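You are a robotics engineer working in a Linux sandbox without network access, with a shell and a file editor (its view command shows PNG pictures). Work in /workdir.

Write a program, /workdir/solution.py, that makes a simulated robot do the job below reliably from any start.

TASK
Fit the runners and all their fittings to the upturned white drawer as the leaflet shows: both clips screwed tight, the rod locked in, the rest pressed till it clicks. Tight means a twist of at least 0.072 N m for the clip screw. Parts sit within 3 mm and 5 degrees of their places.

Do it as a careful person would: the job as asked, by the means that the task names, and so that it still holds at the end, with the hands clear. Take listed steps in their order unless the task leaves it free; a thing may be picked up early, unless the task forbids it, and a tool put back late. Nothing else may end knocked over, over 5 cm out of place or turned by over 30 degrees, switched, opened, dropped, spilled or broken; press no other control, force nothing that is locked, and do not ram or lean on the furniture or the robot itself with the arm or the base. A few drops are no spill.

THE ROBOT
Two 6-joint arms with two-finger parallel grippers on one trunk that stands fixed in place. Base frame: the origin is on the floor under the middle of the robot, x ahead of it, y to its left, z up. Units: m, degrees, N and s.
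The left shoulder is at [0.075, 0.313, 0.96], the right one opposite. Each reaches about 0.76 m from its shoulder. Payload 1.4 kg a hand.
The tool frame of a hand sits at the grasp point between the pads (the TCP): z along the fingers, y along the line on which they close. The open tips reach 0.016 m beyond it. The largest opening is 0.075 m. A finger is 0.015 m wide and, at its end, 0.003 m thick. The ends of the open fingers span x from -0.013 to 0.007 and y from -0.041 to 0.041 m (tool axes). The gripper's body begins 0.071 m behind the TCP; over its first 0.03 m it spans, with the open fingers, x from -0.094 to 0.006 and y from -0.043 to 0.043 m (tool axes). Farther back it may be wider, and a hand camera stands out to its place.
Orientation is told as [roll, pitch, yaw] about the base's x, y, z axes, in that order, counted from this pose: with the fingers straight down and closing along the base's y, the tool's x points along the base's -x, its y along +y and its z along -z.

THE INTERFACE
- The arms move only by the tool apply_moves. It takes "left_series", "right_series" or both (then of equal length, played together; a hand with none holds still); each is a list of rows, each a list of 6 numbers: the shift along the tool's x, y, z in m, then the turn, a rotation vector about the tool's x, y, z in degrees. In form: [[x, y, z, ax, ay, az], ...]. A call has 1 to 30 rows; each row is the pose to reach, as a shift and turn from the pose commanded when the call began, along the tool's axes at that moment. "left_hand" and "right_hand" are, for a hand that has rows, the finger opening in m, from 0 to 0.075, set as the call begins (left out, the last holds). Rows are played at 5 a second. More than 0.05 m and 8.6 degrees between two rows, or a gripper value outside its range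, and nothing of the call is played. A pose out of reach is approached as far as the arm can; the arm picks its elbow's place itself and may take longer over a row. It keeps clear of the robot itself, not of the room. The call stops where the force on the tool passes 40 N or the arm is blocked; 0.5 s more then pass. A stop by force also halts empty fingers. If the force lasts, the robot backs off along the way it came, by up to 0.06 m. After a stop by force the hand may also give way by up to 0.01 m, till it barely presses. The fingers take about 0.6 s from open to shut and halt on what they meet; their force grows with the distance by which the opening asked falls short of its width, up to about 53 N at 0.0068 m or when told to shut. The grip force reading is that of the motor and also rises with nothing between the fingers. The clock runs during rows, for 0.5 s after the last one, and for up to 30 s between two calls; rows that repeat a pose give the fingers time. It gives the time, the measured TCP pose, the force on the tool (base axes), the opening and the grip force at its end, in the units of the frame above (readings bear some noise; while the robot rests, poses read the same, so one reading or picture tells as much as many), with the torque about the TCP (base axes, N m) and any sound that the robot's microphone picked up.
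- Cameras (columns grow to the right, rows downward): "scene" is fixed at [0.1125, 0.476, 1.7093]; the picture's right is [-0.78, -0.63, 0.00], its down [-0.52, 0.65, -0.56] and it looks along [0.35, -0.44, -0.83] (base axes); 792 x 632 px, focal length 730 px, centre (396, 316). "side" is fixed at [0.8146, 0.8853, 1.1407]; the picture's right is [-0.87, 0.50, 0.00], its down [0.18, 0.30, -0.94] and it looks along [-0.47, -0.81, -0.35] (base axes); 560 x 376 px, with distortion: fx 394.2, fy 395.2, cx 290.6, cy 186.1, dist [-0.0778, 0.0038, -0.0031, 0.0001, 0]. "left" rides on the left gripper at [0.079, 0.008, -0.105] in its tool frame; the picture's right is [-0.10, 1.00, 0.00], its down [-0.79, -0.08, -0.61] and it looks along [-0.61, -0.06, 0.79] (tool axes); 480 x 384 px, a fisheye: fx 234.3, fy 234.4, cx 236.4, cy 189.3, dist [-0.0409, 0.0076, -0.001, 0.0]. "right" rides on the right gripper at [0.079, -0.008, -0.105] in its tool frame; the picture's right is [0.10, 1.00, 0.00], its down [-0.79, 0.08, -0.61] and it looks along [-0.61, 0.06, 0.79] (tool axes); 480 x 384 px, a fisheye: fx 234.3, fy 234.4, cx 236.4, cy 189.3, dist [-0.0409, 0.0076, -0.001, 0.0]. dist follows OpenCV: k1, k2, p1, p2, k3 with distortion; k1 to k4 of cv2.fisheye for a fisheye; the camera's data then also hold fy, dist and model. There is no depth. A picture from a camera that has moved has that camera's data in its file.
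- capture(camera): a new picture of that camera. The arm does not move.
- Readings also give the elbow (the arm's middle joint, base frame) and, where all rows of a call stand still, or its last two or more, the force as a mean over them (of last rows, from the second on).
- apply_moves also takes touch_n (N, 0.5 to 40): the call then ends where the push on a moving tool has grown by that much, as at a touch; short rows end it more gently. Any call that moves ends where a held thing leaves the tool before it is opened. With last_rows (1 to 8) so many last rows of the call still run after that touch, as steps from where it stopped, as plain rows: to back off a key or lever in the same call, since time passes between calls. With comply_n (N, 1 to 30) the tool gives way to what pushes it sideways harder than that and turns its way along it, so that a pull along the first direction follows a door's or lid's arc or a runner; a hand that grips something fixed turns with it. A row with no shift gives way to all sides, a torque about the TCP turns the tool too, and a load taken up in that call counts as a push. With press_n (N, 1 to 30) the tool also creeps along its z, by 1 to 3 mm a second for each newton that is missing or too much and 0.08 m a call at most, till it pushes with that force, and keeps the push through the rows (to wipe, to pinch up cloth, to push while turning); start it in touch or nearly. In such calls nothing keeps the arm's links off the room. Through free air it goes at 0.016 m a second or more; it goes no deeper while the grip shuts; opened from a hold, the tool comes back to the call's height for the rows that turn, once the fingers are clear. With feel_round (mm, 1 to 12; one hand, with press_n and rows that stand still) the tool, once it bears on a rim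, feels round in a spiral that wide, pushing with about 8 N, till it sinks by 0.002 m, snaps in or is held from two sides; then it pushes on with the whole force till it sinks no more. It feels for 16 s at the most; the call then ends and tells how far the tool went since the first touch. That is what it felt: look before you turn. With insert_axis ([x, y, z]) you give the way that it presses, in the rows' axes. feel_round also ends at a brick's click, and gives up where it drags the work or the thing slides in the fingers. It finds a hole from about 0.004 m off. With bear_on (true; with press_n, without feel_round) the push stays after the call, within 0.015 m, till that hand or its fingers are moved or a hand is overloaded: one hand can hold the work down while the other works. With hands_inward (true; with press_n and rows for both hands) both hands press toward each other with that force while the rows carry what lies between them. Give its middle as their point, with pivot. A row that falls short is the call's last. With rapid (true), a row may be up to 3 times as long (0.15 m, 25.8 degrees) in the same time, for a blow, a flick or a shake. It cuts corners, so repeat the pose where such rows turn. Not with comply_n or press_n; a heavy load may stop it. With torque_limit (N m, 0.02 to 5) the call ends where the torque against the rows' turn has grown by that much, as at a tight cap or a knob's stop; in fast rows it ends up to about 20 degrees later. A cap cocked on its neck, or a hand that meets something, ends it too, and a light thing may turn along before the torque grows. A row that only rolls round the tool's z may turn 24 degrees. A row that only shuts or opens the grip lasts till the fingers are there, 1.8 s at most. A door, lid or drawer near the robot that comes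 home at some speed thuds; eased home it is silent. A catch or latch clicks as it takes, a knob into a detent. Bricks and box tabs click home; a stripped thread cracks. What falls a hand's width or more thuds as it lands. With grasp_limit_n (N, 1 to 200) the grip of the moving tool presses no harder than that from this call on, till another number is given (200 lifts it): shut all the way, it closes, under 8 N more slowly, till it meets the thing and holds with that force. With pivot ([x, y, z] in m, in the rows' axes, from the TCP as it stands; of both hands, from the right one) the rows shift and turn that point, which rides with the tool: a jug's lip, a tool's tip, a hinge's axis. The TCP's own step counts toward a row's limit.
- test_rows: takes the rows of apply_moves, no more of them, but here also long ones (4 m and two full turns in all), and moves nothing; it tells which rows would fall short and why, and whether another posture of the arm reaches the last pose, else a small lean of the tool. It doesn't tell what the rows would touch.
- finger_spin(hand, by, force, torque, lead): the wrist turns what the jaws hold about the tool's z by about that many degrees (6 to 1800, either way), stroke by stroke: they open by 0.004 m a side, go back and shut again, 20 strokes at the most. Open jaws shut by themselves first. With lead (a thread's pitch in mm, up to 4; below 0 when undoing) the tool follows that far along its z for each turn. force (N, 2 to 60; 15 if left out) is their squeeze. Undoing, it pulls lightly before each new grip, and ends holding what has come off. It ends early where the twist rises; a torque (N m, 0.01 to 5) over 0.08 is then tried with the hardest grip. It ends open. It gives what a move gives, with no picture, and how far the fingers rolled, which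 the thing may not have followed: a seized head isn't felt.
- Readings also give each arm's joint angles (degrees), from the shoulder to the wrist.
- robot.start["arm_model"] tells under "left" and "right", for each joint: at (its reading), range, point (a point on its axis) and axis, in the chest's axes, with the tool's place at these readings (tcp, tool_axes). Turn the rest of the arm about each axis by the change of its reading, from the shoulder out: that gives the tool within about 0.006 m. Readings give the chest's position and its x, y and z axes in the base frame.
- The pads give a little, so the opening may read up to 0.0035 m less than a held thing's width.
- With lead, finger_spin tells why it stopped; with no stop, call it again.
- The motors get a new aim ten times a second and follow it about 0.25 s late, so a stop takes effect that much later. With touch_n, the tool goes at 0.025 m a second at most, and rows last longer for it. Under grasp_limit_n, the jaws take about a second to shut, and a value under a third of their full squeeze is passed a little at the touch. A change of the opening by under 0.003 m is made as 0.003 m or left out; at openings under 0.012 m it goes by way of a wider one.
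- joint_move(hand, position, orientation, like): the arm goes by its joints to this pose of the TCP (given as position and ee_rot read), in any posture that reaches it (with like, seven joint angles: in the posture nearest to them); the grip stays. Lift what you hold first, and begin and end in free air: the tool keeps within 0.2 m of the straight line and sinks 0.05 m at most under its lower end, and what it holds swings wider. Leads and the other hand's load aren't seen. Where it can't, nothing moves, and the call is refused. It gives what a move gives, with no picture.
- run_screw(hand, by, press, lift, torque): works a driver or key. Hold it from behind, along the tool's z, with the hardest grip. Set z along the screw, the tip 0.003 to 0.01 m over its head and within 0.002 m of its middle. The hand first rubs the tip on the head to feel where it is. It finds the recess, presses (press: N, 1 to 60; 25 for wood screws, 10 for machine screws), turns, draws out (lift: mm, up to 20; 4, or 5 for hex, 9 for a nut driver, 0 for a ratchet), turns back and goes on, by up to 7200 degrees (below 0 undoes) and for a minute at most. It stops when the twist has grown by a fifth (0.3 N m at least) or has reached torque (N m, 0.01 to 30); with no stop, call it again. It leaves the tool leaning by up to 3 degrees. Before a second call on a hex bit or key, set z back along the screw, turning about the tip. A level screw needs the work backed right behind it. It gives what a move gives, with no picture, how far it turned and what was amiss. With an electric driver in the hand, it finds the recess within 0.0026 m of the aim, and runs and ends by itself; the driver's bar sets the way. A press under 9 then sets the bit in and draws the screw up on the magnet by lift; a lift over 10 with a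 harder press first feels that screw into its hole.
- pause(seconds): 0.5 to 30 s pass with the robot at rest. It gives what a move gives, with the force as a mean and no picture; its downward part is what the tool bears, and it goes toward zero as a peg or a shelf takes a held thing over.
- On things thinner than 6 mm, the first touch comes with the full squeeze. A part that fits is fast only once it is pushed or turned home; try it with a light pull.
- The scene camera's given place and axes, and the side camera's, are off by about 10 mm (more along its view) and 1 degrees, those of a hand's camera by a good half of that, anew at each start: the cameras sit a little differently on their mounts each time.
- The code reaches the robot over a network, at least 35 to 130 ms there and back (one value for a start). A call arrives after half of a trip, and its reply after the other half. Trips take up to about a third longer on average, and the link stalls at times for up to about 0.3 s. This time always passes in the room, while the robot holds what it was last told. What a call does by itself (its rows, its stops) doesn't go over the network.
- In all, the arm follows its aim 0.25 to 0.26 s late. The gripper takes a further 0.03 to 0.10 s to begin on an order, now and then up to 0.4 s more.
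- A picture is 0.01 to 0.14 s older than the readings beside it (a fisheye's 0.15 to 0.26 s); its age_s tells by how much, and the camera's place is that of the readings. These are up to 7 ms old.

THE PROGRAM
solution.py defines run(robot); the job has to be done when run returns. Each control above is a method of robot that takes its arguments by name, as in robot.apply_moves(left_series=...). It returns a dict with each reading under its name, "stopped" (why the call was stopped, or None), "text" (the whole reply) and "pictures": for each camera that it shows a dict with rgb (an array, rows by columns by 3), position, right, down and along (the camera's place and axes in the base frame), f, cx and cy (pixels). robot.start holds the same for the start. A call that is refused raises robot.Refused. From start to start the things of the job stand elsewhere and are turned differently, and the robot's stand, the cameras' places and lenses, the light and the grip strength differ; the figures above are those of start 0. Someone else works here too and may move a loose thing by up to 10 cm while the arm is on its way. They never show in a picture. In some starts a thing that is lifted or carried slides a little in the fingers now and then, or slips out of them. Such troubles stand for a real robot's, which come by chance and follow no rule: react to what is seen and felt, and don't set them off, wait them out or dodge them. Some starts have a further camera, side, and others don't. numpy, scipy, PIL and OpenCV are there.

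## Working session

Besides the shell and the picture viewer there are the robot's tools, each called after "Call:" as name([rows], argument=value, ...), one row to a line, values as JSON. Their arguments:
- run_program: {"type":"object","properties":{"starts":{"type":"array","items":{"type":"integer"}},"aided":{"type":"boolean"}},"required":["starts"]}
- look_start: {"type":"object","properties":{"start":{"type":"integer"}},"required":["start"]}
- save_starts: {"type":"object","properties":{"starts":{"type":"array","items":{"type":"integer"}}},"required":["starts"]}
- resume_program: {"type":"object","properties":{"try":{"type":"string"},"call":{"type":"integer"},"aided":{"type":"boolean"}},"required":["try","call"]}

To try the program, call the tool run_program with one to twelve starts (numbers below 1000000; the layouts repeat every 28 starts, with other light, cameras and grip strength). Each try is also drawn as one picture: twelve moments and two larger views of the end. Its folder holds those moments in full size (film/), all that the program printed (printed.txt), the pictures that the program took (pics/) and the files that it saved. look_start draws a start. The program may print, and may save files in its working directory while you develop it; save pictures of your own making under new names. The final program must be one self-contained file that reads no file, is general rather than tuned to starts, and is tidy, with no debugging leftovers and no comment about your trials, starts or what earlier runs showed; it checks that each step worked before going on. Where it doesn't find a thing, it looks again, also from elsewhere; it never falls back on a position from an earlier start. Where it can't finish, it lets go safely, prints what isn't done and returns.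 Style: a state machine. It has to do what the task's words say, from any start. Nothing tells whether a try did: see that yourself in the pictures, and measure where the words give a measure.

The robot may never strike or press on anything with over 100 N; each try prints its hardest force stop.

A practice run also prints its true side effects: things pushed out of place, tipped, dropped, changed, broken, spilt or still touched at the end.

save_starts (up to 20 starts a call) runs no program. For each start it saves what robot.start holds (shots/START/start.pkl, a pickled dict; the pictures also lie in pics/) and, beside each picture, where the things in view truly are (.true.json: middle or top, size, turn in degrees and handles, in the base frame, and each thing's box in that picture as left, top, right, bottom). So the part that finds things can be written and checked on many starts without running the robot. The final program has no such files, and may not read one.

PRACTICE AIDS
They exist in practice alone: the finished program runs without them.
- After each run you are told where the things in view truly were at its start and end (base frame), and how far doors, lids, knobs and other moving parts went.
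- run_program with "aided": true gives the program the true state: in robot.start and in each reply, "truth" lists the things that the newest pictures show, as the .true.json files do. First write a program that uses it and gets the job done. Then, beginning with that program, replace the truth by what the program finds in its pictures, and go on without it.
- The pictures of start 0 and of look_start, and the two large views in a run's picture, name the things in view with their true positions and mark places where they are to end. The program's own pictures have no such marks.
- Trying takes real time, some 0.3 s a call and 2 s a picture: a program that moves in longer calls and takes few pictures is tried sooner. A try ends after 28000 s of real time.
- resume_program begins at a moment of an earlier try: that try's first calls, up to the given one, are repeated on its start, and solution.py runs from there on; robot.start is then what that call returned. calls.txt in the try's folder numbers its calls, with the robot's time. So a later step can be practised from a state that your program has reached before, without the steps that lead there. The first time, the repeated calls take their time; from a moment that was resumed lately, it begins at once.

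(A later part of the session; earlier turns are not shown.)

```bash
cd /workdir && ls src tools && cat src/j_job.py
```

```text
src:
a_base.py
b_shapes.py
c_vision.py
d_models.py
e_arm.py
f_scene.py
g_space.py
h_grasp.py
i_find.py
j_job.py
x_all.py
x_dev.py
x_drag.py
x_e1.py
x_fric.py
x_fric2.py
x_ins.py
x_mode.py
x_park.py
x_probe.py
x_quiet.py
x_run.py
x_simple.py
x_survey.py
x_survey2.py
x_survey3.py

tools:
__pycache__
a.py
anch.py
b.py
ba.py
brief.py
c.py
c2.py
c3.py
c4.py
camlow.py
crops.py
dev.py
e.py
ed.py
fake.py
final.py
fit_grip.py
fit_grip2.py
fit_scene.py
gm.py
jumps.py
lays.py
lg.sh
loose.py
m.py
o1.py
o2.py
pm.py
st.py
sv.py
t1.py
t_all.py
t_block.py
t_board.py
t_crop.py
t_far.py
t_far2.py
t_leaf.py
t_mount.py
t_new.py
t_plan.py
t_rake.py
t_reg.py
t_remedy.py
t_right.py
t_rod.py
t_run.py
t_run2.py
t_sight.py
t_sight2.py
t_split.py
t_spots.py
t_tip.py
t_trunk.py
v_spots.py
vq.py
zv.py


# ---------------------------------------------------------------- the job

STEPS = (('clip',), ('screw',), ('lever', 'wheel'), ('runner',), ('damper', 'buffer'), ('bearing',), ('rod',), ('lock',))
LOOKOUTS = ((0.32, 0.44, 1.04), (0.26, 0.3, 1.0), (0.4, 0.36, 1.02))
SURVEY = ((-0.15, 0.38), (0.06, 0.44), (0.19, 0.33), (0.195, 0.13), (-0.185, 0.19))
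WIDER_SURVEY = ((-0.06, 0.06), (0.06, 0.08), (-0.02, 0.2), (-0.08, 0.52), (0.13, 0.52), (0.24, 0.22), (0.22, 0.0), (-0.17, 0.03))
ENTRIES = {'clip': vec(5, 0, 0) * MM, 'runner': vec(4, -4, 0) * MM}
PUSHES = {'clip': (10,), 'runner': (16, 22, 26, 30, 34), 'rod': (6,), 'screw': ()}
ROD_SHIFTS = (0, 3.5, -3.5, 7, -7, 0, 10.5, -10.5, 2, -2, 5, -5, 9, -9)
MOST_TRIES, MOST_DABS, MOST_HOOKS, MOST_DRAGS, MOST_TROUBLES = 24, 14, 8, 12, 40
OTHER = {'left': 'right', 'right': 'left'}
TIGHT, ROLL_SPRING, ROUND_HEAD, OFF_HEAD = 0.072, 7.5, 0.0175, 0.013


class Trouble(Exception):
    """A move didn't go as planned."""


def must(done):
    if not done:
        raise Trouble


def raised(T, height, way=EZ):
    return shifted(T, height * way)


class Holes:
    """Where the holes may truly be, from where they are thought to be; they are less sure along the line of sight."""

    PLACES = np.array([[x, y, 0] for x in range(-20, 21) for y in range(-20, 21)]) * 0.25 * MM

    def __init__(self, along, spread, across):
        """across is 1 for the axes along which the pegs have to meet them."""
        miss = np.hypot(self.PLACES @ along / 0.001, self.PLACES @ np.cross(EZ, along) / 0.00065) / spread
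        self.belief = (np.exp(-0.5 * miss ** 2) + 0.12 * np.exp(-0.5 * (miss / 2.2) ** 2)) * (self.PLACES == self.PLACES * across).all(1)
        self.across = across

    def rule_out(self, place):
        self.belief *= 1 - 0.85 * np.exp(-0.5 * (((self.PLACES - place) * self.across) ** 2).sum(1) / 0.0006 ** 2)

    def likeliest(self):
        return self.PLACES[cv2.GaussianBlur(self.belief.reshape(41, 41), (0, 0), 2.5).argmax()]


class Job:
    """The state machine. Each state is a method that returns the next one, or None when there is no more to do."""

    def __init__(self, robot):
        self.robot, self.scene = robot, Scene()
        self.arms = {hand: Arm(robot, hand) for hand in SIGN}
        self.arm = self.arms['left']
        self.order = [p for i, kinds in enumerate(STEPS) for hand in ('left', 'right', 'right', 'left')[2 * (i % 2):][:2]
                      for kind in kinds for p in self.scene.parts if (p.kind.name, p.hand) == (kind, hand)]
        self.unsurveyed = ['right', 'left']
        self.part = self.grip = self.held = self.target = self.rest = self.shift = self.stroke = self.after = None
        self.troubles, self.drags, self.dragged, self.parking, self.restoring = 0, 0, 0.0, None, False
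        self.width, self.seen, self.rounds, self.sure, self.pressed_before = 0.0, 0.0, 0, False, False
        for hand, arm in self.arms.items():
            arm.find_mount(robot.start['pictures'][hand])

    # ------------------------------------------------------------ moving and looking

    def space(self, without=None):
        return Space(self.scene, without)

    def load(self):
        return None if self.held is None else self.part.body(self.held)

    def use(self, hand):
        if self.arm.hand != hand:
            self.go(self.arm.rest, WIDEST)
            self.arm = self.arms[hand]

    def go(self, goal, opening=None, space=None):
        arm, load = self.arm, self.load()
        if opening is not None and opening > arm.opening and room_of(arm.hand, arm.q[None], opening)[0] < 0:
            self.go(goal, None, space)
            must(arm.hold(3, opening))
            return
        arm.opening = arm.opening if opening is None else max(opening, arm.opening)
        points = None if load is None else apply(load.T, load.shape.points[::3])
        stops, fault = route(arm, space or self.space(), goal, points)
        note('go', len(stops), fault)
        if not arm.glide(stops, opening):
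            arm.shunned.append(goal)
            raise Trouble
        if arm.adrift:
            must(arm.anchor(arm.calibration.true(goal)))

    def way_up(self, T):
        return ways_up(self.arm, *stack([T]), self.held is None)[0]

    def hover(self, T, opening=None, lowest=0.012):
        """Goes to a free place above the tool pose T; gives the heights that lead down from there."""
        arm, load, way, space = self.arm, self.load(), self.way_up(T), self.space()
        heights = lowest + np.arange(6) * 0.007
        p = T[:3, 3] + np.outer(heights, way)
        R = np.repeat(T[None, :3, :3], len(p), 0)
        width = arm.width if opening is None else opening
        q, room = arm.calibration.joints_many(R, p, width)
        levels = space.clearance(arm.hand, R, p, q, width, TRAVEL + 1)
        if load is not None:
            levels = np.minimum(levels, space.levels(apply(load.T, load.shape.points[::3]) @ R[0].T + p[:, None], 0, TRAVEL + 1))
        height = heights[np.argmax(levels - 0.01 * np.arange(len(p)) + 9 * np.minimum(room - 0.3, 0))]
        self.go(arm.joints_for(raised(T, height, way)), opening, space)
        return np.r_[height, np.linspace(height, 0, 2 + int(height / 0.007))[:-1]]

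    def look(self):
        part = self.part if self.part is not None and self.part.state != 'slot' else None
        expected = self.arm.pose()
        view = look(self.arm, self.scene, part, self.load())
        note_view(self, view, expected)
        return view

    def look_at(self, point, distance, others=()):
        q = viewpoint(self.arm, self.space(), point, distance, [v.T[:3, 3] for v in others])
        if q is None:
            return []
        self.go(q, WIDEST)
        return [self.look()]

    def rise(self, height, opening=None):
        """Draws the hand straight up, shaking it so that it doesn't drag."""
        arm, T, height = self.arm, self.arm.pose(), max(height, 0.028 * self.arm.adrift)
        poses = [raised(T, h, self.way_up(T)) for h in np.r_[0.002, 0.005, np.linspace(0.009, height, 1 + int(height / 0.009))]]
        poses = [P for P, room in zip(poses, arm.calibration.joints_many(*stack(poses), arm.width)[1]) if room > -1] or poses[:1]
        arm.play(arm.through(poses) + [arm.aim(arm.joints_for(poses[-1]))], opening)
        if arm.adrift:
            must(arm.anchor(poses[-1]))

    def reach(self, T, by=(), close=0.0012, **options):
        """Settles at T again and again until the fingertips are that close to it; gives the distance that is left."""
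        arm = self.arm
        must(arm.settle(T, by, **options))
        first = arm.miss(T)
        arm.adapt(T, 0.15 * (norm(first) < 0.005))
        bias = arm.bias
        try:
            for turn_number in range(7):
                miss, slack = arm.miss(T), close * (1 + 0.1 * turn_number)
                if max(abs(miss[2]), norm(miss[:2])) < slack or turn_number > 2 and miss[2] > 0.006:
                    break
                arm.adapt(T, 0.25)
                must(arm.settle(T) if abs(miss[2]) > slack else arm.trim(T))
        finally:
            arm.bias = bias
        note('reach', turn_number, first * 1e3, arm.miss(T) * 1e3, np.degrees(arm.bias) * 10)
        return norm(arm.miss(T))

    def refit(self, view, T, prior):
        """The score and the pose with which the part in hand or at rest fits a view near the pose T."""
        part, scene = self.part, self.scene
        body = part.body(T)
        fit = Fit([view], [body], scene.landmarks(part) + scene.surroundings(part), body.centre(), prior, None, (5, 3.5, 2.5, 1.5), 300)
        return fit.score * (fit.count > 8), fit.M @ T

    def shows(self, view, T):
        """The share of the part that shows its colour where it would at the pose T; about a half if the view can't tell."""
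        body = self.part.body(T)
        drawn, shown = Patch(view, self.scene, self.part, body.centre(), body.shape.radius).cover(body)
        note('cover', drawn, shown)
        return 0.55 if drawn < 40 else shown / drawn

    def lose(self, place):
        self.part.state, self.part.hint, self.held, self.arm.burden = 'lost', place, None, 0.0
        return self.choose

    # ------------------------------------------------------------ finding the parts

    def park(self):
        """Takes both hands out to the sides, so that neither is in the other's way."""
        self.after = self.park
        for self.arm in sorted(self.arms.values(), key=lambda arm: -arm.side * arm.read[1, 3]):
            must(self.arm.glide([self.arm.rest], WIDEST))
        self.after = self.seek_board
        return self.seek_board

    def seek_board(self):
        """Finds the board in the first pictures, or else in new ones with the hands elsewhere."""
        first = self.robot.start['pictures']
        board = find_board(first, self.scene)
        for place in LOOKOUTS:
            if board is None:
                for hand, self.arm in self.arms.items():
                    must(self.arm.glide([solve(hand, pose(turn(EY, -25) @ DOWN, place * vec(1, SIGN[hand], 1)))]))
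                board = find_board({name: self.robot.capture(camera=name)['pictures'][name] for name in first}, self.scene)
        if board is None:
            print('The board with the drawer was not found.')
            return None
        note('board', board[:3, 3] * 1e3)
        for hand, arm in self.arms.items():
            arm.calibration = Calibration(hand, board)
        self.after = None
        return self.choose

    def survey(self):
        """Looks over one side of the board for parts that have left their slots."""
        hand, self.part = self.unsurveyed[0], None
        parts = [p for p in self.scene.parts if p.hand == hand]
        self.use(hand)
        must(self.arm.glide([solve(hand, pose(DOWN, (0.28, 0.41 * SIGN[hand], 0.97)))]))
        views = [self.look()] + self.tour(SURVEY)
        find_leaflet(views, self.scene, hand)
        for part in parts:
            drawn, shown = self.in_slot(part, views)
            part.state = 'lost' if shown < 0.25 * drawn else 'slot'
        note('missing', [p.name for p in self.scene.parts if p.state == 'lost'], vec(*self.scene.feet[hand]) * 1e3)
        self.unsurveyed.remove(hand)
        self.identify(views, parts)
        return self.choose

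    def in_slot(self, part, views):
        """In how many pixels the part should show if it were in its slot, and in how many it does."""
        body = part.body(part.slot)
        return sum((Patch(v, self.scene, part, body.centre(), part.shape.radius).cover(body) for v in views), vec(0, 0))

    def tour(self, places):
        points = [vec(x, y * self.arm.side, 0) for x, y in places]
        space = self.space()
        return [v for point in points for v in self.look_at(point + (space.height(point) + 0.008) * EZ, 0.23)]

    def identify(self, views, parts):
        """Takes a closer look at whatever the views show that could be one of these parts, while any is lost."""
        spots = [(spot, k) for k, view in enumerate(views) for spot in spots_in(view, self.scene)]
        backing = [len({j for other, j in spots if other.family == spot.family and norm(other.place - spot.place) < 0.018})
                   for spot, _ in spots]
        spots = list(zip([spot for spot, _ in spots], backing))
        for _ in range(3 + 2 * sum(p.state == 'lost' for p in parts)):
            ranked = [(spot.unlike(p) - 2.0 * min(n, 3), spot) for spot, n in spots for p in parts if p.state == 'lost']
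            unlike, spot = min(ranked, key=lambda r: r[0], default=(math.inf, None))
            if unlike > 5:
                return
            found = self.inspect(spot.place, [p for p in parts if p.state == 'lost' and spot.unlike(p) < 14])
            note('spot', spot.place * 1e3, round(unlike, 1), found and found.name)
            points = spot.place[None] if found is None else apply(found.T, found.shape.points)
            spots = [(s, n) for s, n in spots if s.family != spot.family or np.linalg.norm(points - s.place, axis=1).min() > 0.012]

    def inspect(self, place, parts, views=()):
        """Looks at a place from several sides until it is clear which of the parts lies there, and how; gives that part."""
        views, best = list(views), None
        for count in range(2, 5):
            while len(views) < count:
                more = self.look_at(place, 0.21 if any(p.long for p in parts) else 0.15, views)
                if not more:
                    break
                views += more
            if not views:
                return None
            space = self.space()
            sightings = sorted((Sighting(p, views, self.scene, space, place) for p in parts), key=lambda s: -s.score)
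            if sightings[0].score < 0.45:
                sightings = sorted(sightings + [Sighting(p, views, self.scene, space, place, True) for p in parts], key=lambda s: -s.score)
            if best is not None and sightings[0].score < best.score - 0.12:
                continue
            best = sightings[0]
            lead = min([best.lead] + [best.score - s.score for s in sightings if s.part is not best.part])
            note('sighting', [(s.part.name, round(s.score, 2)) for s in sightings], round(lead, 2), best.T is not None and told_off(self, best.part, best.T))
            if best.score < 0.25 or best.score < 0.4 and count > 2 or best.score > 0.6 and lead > 0.05 or len(views) < count:
                break
            place = best.part.body(best.T).centre()
        if best.score < 0.45:
            return None
        best.part.T, best.part.state, best.part.hint = best.T, 'loose', None
        return best.part

    def find(self):
        """Looks for a lost part: where it was last, then all over its side, then on the other side.
        One that was let go in its seat and lies nowhere near is first felt for there."""
        part, hint = self.part, self.part.hint
        part.tries, part.hint = part.tries + 1, None
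        if hint is not None:
            self.use('left' if hint[1] + 0.1 * self.arm.side > 0 else 'right')
            views = []
            for distance in (0.2, 0.25):
                if part.state == 'lost':
< truncated lines 367-675 >
...    part.hooked += 1
        note('hook', len(poses), att(poses[0]), (apply(poses[0], TIP * EZ) - middle) * 1e3)
        arm, start = self.arm, poses[0]
        heights = self.hover(start, 0.0, 0.02)
        self.look()
        self.reach(raised(start, heights[0], self.way_up(start)), close=0.002)
        self.lose(middle + 0.7 * (poses[-1] - start)[:3, 3])
        part.failed = []
        must(arm.play(arm.through([raised(start, h, self.way_up(start)) for h in heights] + poses[:1] + poses + poses[-2:-4:-1])))
        note('hooked', arm.miss(poses[-3]) * 1e3, told(self, part, part.hint))
        self.rise(0.035)
        return self.choose

    def restore(self):
        """Slides the board back to where it stood."""
        self.drags, self.restoring = self.drags * self.restoring, True
        for hand in sorted(SIGN, key=lambda hand: -abs(self.scene.displaced(hand))):
            away = self.scene.displaced(hand)
            state = self.sliding(hand, np.clip(-away, -0.07, 0.07)) if abs(away) > 0.02 else None
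            if state is not None:
                return state
        return self.finish

    # ------------------------------------------------------------ fitting

    def at(self, height, aside=0.0):
        """The tool's pose for the held part this high over its seat."""
        return shifted(self.target, height * EZ + aside) @ inv(self.held)

    def offset(self):
        """Where the held part's pegs are, from where they are to be."""
        return apply(self.arm.pose() @ self.held, self.part.pegs) - apply(self.target, self.part.pegs)

    def push(self, steps, aside=0.0, rest=1):
        """Pushes the held part straight down, shaking; each step is a height and a force."""
        arm, point = self.arm, apply(self.target, self.part.pegs) + aside
        path = [arm.pushing(self.at(height, aside), -force * EZ, point) for height, force in steps]
        return arm.play(arm.shaken(path, 1.15 * (-1.0) ** np.arange(len(path))) + path[-1:] * rest)

    def insert(self):
        """Dabs the pegs where their holes most likely are, until they sink in."""
        part, arm, name, depth = self.part, self.arm, self.part.kind.name, self.part.kind.depth
        entry = ENTRIES.get(name, 0 * EZ) * vec(1, part.side, 1)
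        heights = self.hover(self.at(depth + 0.003, entry), lowest=0.006)
        self.holding()
        view = self.look()
        if not self.see_held(view) and self.rounds:
            self.sure = False
            return self.carry
        if len(heights) > 4:
            must(arm.settle(self.at(depth + 0.008, entry), [self.at(depth + 0.003 + h, entry) for h in heights[:-1]]))
            view, heights = self.look(), heights[-1:]
            self.see_held(view)
        point, drift = apply(self.target, part.pegs), np.zeros(3)
        across = vec(1, name not in ('rod', 'lock'), 0)
        holes = Holes(unit((point - view.T[:3, 3]) * vec(1, 1, 0) + 1e-6), 1 + 0.6 * self.rounds, across)
        for dab in range(MOST_DABS):
            aside = (ROD_SHIFTS[dab] * MM * EY if name == 'rod' else holes.likeliest()) - drift
            swing = nudge(np.r_[0, 0, 0, 0, 0, (0, 1, 0, -1)[dab % 4] * (dab > 5) * 0.0007 / part.shape.radius], point)
            way = [self.at(depth + 0.003 + h, aside + entry * min(h / 0.005, 1)) for h in heights]
            must(arm.land(swing @ self.at(depth, aside), point + aside, 4 if name == 'rod' else 2.5, way))
            if self.offset()[2] < depth - 0.0011 and norm(self.offset() * across) < 0.004:
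                must(self.push([(self.offset()[2] - h * MM, f) for h, f in ((0.5, 3), (1, 4), (1.5, 4))], self.offset() * vec(1, 1, 0)))
            self.holding()
            offset = self.offset()
            note('dab', aside * 1e3, off(arm.pose() @ self.held, self.target), told(self, part, self.target[:3, 3]))
            sunk, touching = offset[2] < depth - 0.0026 and norm(offset * across) < 0.004, abs(offset[2] - depth) < 0.0026
            if sunk and self.lined_up(0.0018 + 0.0001 * dab):
                return self.press
            if touching or sunk:
                drift = drift + 0.35 * (np.clip(self.offset() - aside, -0.004, 0.004) * vec(1, 1, 0) - drift)
            if touching:
                heights = ()
                holes.rule_out(offset)
            if not touching or norm(offset[:2] - aside[:2]) > 0.005 or name == 'rod':
                arm.adrift |= not sunk and norm(offset - aside - depth * EZ) > 0.007
                heights, drift, touching = (0.009, 0.009, 0.006, 0.003), drift * (not arm.adrift), False
                self.rise(0.012)
            if dab % 4 == 1 or not touching:
                self.see_landed(touching)
        return self.withdraw

    def lined_up(self, slack):
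        """Whether a part that has sunk in is at its place along its seat. The rod's gears set it there; a lock can slide."""
        if self.part.kind.name == 'rod':
            tool = self.arm.pose()
            self.held = inv(tool) @ shifted(tool @ self.held, -self.offset()[1] * EY)
        elif self.part.kind.name == 'lock':
            self.see_held(self.look())
            note('lined', self.offset() * 1e3)
            return abs(self.offset()[1]) < slack
        return True

    def withdraw(self):
        """Lifts the held part off its seat for a new attempt; after two, the part is laid down and taken anew."""
        self.rise(0.02)
        self.rounds += 1
        self.sure, self.pressed_before = self.rounds < 2, False
        return self.carry

    def see_landed(self, touching):
        """Looks at the held part; the height at which it touches tells how far it is from the camera."""
        view = self.look()
        self.see_held(view)
        if touching:
            ray = unit(apply(view.tool, GRIP_POINT) - view.T[:3, 3])
            slide = np.clip(self.part.kind.depth - self.offset()[2], -0.002, 0.002) * ray * ray[2] / (ray[2] ** 2 + 0.15)
            self.held = inv(view.tool) @ shifted(view.tool @ self.held, 0.6 * slide)

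    def press(self):
        """Pushes the part home in the grip until it clicks; it is let go only if it sits in its holes."""
        part, arm, name, force = self.part, self.arm, self.part.kind.name, 3.0
        if name in ('screw', 'rod'):
            must(self.push([(h, 2) for h in np.linspace(self.offset()[2], part.kind.stands, 6)] + [(part.kind.stands, 3)] * 2))
        for goal in PUSHES.get(name, (17, 22, 27, 31)):
            if self.clicked():
                break
            height = np.clip(self.offset()[2], 0, part.kind.depth)
            done = self.push(zip(np.linspace(height, 0.5 * MM, 5), np.linspace(force, goal, 5)), rest=2)
            force = goal if done else 0.0
            note('push', goal, off(arm.pose() @ self.held, self.target), arm.force, arm.heard, told(self, part, self.target[:3, 3]))
            if not done:
                break
        if force > 3:
            self.push([(max(self.offset()[2], 0), f) for f in np.linspace(force, 4 if name == 'runner' else 1.5, 5)[1:]])
        self.holding()
        if not self.clicked():
            self.see_held(self.look())
            if norm(self.offset() - part.kind.stands * EZ) > 0.0045 or (self.pressed_before or name == 'lock') and not self.is_fast():
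                return self.withdraw
        return self.let_go

    def let_go(self):
        self.after = self.check
        self.release()
        return self.check

    def is_fast(self):
        """Tries the held part with a light pull; one that stays counts as having clicked."""
        height = self.offset()[2]
        self.push([(height + 0.002, -force) for force in (1, 3, 4.5, 4.5)])
        fast = self.offset()[2] < height + 0.0035
        note('fast', fast, self.offset() * 1e3, self.arm.heard)
        if fast:
            self.push([(height, 0)] * 2)
            self.arm.heard.append('click')
        return fast

    def clicked(self):
        sounds = [s for s in self.arm.heard if s in ('snap', 'click', 'pop')]
        return bool(sounds) and sounds[-1] != 'pop'

    def check(self):
        """Looks whether the part that was let go sits in its place."""
        part, name, self.after = self.part, self.part.kind.name, None
        expected = raised(self.target, part.kind.stands)
        view = self.look()
        score, T = self.refit(view, expected, stiffness((0.0007, 0.0007, 0.0012), min(1.5, 0.06 / part.shape.radius)))
        note('check', round(score, 2), off(T, expected), self.arm.heard, told(self, part, self.target[:3, 3]))
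        if self.clicked():
            part.T, part.state = self.target, 'home'
        elif score < 0.25 and not part.glints or part.apart(T, expected) > 0.0035 + 0.012 * part.shape.radius:
            part.presumed = expected
            return self.lose(part.body(expected).centre())
        elif name in ('clip', 'rod'):
            part.T, part.state = self.target, 'home'
        else:
            part.T, part.state = raised(expected, MM * (name != 'screw')), 'set'
        return self.choose

    def strokes(self, space):
        """Tool poses at the screw's head, from the start to the end of the longest turn that the hand can make."""
        arm, best = self.arm, []
        for lean in (12, 6, 18, 0):
            R = np.array([turn(EZ, yaw) @ turn(EY, -lean) @ DOWN for yaw in range(220, -221, -10)])
            p = self.part.seat[:3, 3] + 0.0012 * EZ + math.sin(math.radians(lean)) * 0.003 * EZ - R @ vec(0.002 + lean / 12e3, 0, TIP)
            q, room = arm.calibration.joints_many(R, p, ROUND_HEAD)
            first, on, last = (space.clearance(arm.hand, R, p + MM * EZ, q, width, 3) for width in (ROUND_HEAD, 0.009, OFF_HEAD))
            runs = [range(a, b + 1) for a in np.flatnonzero(first > 2) for b in np.flatnonzero(last > 2) if 0 < b - a < 21]
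            runs = [run for run in runs if room[run].min() > 3 and on[run].min() > 1]
            run = max(runs, key=lambda run: len(run) + 0.1 * min(room[run].min(), 15), default=())
            if len(run) > len(best) + 1:
                best = [pose(R[i], p[i]) for i in run]
        return best

    def tighten(self):
        """Turns the screw in by its head, stroke by stroke, until it resists with well over the twist asked."""
        self.use(self.part.hand)
        part, arm = self.part, self.arm
        part.tries += 1
        poses = self.strokes(self.space(part))
        note('strokes', len(poses), poses and between(poses[0][:3, 2], -EZ))
        must(len(poses) > 3)
        misses, back = 0, []
        for _ in range(520 // len(poses)):
            squeeze = 200 if part.turned > 2400 else 42
            gripped = free = self.grip_head(poses[0], squeeze, back)
            if gripped:
                path = arm.led([arm.joints_for(T) for T in poses[::-2][::-1]])
                free = arm.play(path + path[-1:], rapid=True, torque_limit=0.1 if part.turned > 1900 else 0.17)
                part.turned += (10 * len(poses) - 15) * free
            note('stroke', part.turned, free, arm.width, arm.squeeze, arm.miss(poses[-1]) * 1e3, told(self, part, part.seat[:3, 3]))
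            misses = 0 if gripped else misses + 1
            if free and part.turned < 2600:
                over = [arm.joints_for(raised(T, 0.016)) for T in poses[::-2] + poses[:1]]
                must(arm.play([solve(arm.hand, arm.command)] * 2 + arm.led(over[:1]) * 2, OFF_HEAD))
                back = arm.led(over)
                continue
            self.leave_head()
            if misses > 2:
                part.presumed = part.T
                return self.lose(part.seat[:3, 3])
            if gripped and self.twist(poses[len(poses) // 3], squeeze) > 1.25 * TIGHT:
                part.T, part.state = part.seat, 'home'
                return self.choose
            part.turned, back = part.turned + 60, []
        return self.choose

    def grip_head(self, T, squeeze, back=()):
        """Comes down on the screw's head and grips it; back is the rows that lead there from the last stroke."""
        arm = self.arm
        if not back:
            self.go(arm.joints_for(raised(T, 0.02)), ROUND_HEAD)
            self.look()
        if self.reach(T, [raised(T, h) for h in (0.014, 0.009, 0.005)], 0.0018, opening=ROUND_HEAD, first=back, rapid=True) > 0.0035:
            arm.adrift = True
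            return False
        must(arm.hold(3, 0.0, grasp_limit_n=squeeze))
        return 0.006 < arm.width < 0.0105

    def leave_head(self):
        must(self.arm.hold(2, self.arm.opening or self.arm.width + 0.005))
        self.rise(0.02)

    def twist(self, T, squeeze):
        """The twist with which the screw resists, told by the torque and by how much farther the wrist trails in the grip."""
        arm, head = self.arm, self.part.seat[:3, 3]

        def trail(start, degrees):
            poses = [nudge(np.r_[0, 0, 0, 0, 0, -math.radians(degrees + a)], head) @ start for a in (2, 4, 6, 6)]
            must(arm.play([arm.aim(arm.joints_for(P)) for P in poses]))
            return ROLL_SPRING * (solve(arm.hand, arm.command)[5] - arm.q[5]), arm.reply[arm.hand + '_moment'][2]

        self.go(arm.joints_for(raised(T, 0.02)))
        empty = [trail(raised(T, 0.02), a) for a in (0, 6)]
        gripping = [trail(T, a) for a in (0, 6, 12)] if self.grip_head(T, squeeze) else empty
        note('twist', np.array(empty).T * 100, np.array(gripping).T * 100, told(self, self.part, head))
        self.leave_head()
        return np.mean(gripping) - np.mean(empty)

    # ------------------------------------------------------------ ending

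    def recover(self):
        """Gets clear after a move was stopped, and goes on with the part if it is still in the hand."""
        part, arm = self.part, self.arm
        place = apply(arm.pose(), GRIP_POINT)
        arm.back_off()
        if part is not None:
            part.tries += 1
        if self.held is not None and arm.width > 0.003:
            if self.clicked():
                return self.let_go
            self.rise(0.025)
            return self.carry
        if self.held is not None:
            self.lose(place * vec(1, 1, 0) + (self.space().height(place) + 0.006) * EZ)
        elif self.grip is not None and part is self.grip.plan.part:
            part.failed.append(self.grip.tool)
        if arm.width > 0.003:
            arm.hold(2, min(arm.width + 0.008, WIDEST))
        self.rise(0.03)
        return self.after or self.choose

    def finish(self):
        """Takes the hand away."""
        self.go(self.arm.rest, WIDEST)


def run(robot):
    job = Job(robot)
    state = job.park
    while state is not None and job.troubles < MOST_TROUBLES + 10:
        try:
            state = state()
        except Exception as error:
            print(f'{state.__name__} was broken off: {error!r}')
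            state, job.troubles = job.recover, job.troubles + 1
    left = [part.name for part in job.order if part.state != 'home']
    print('Not fitted: ' + ', '.join(left) if left else 'All parts are fitted.')
```

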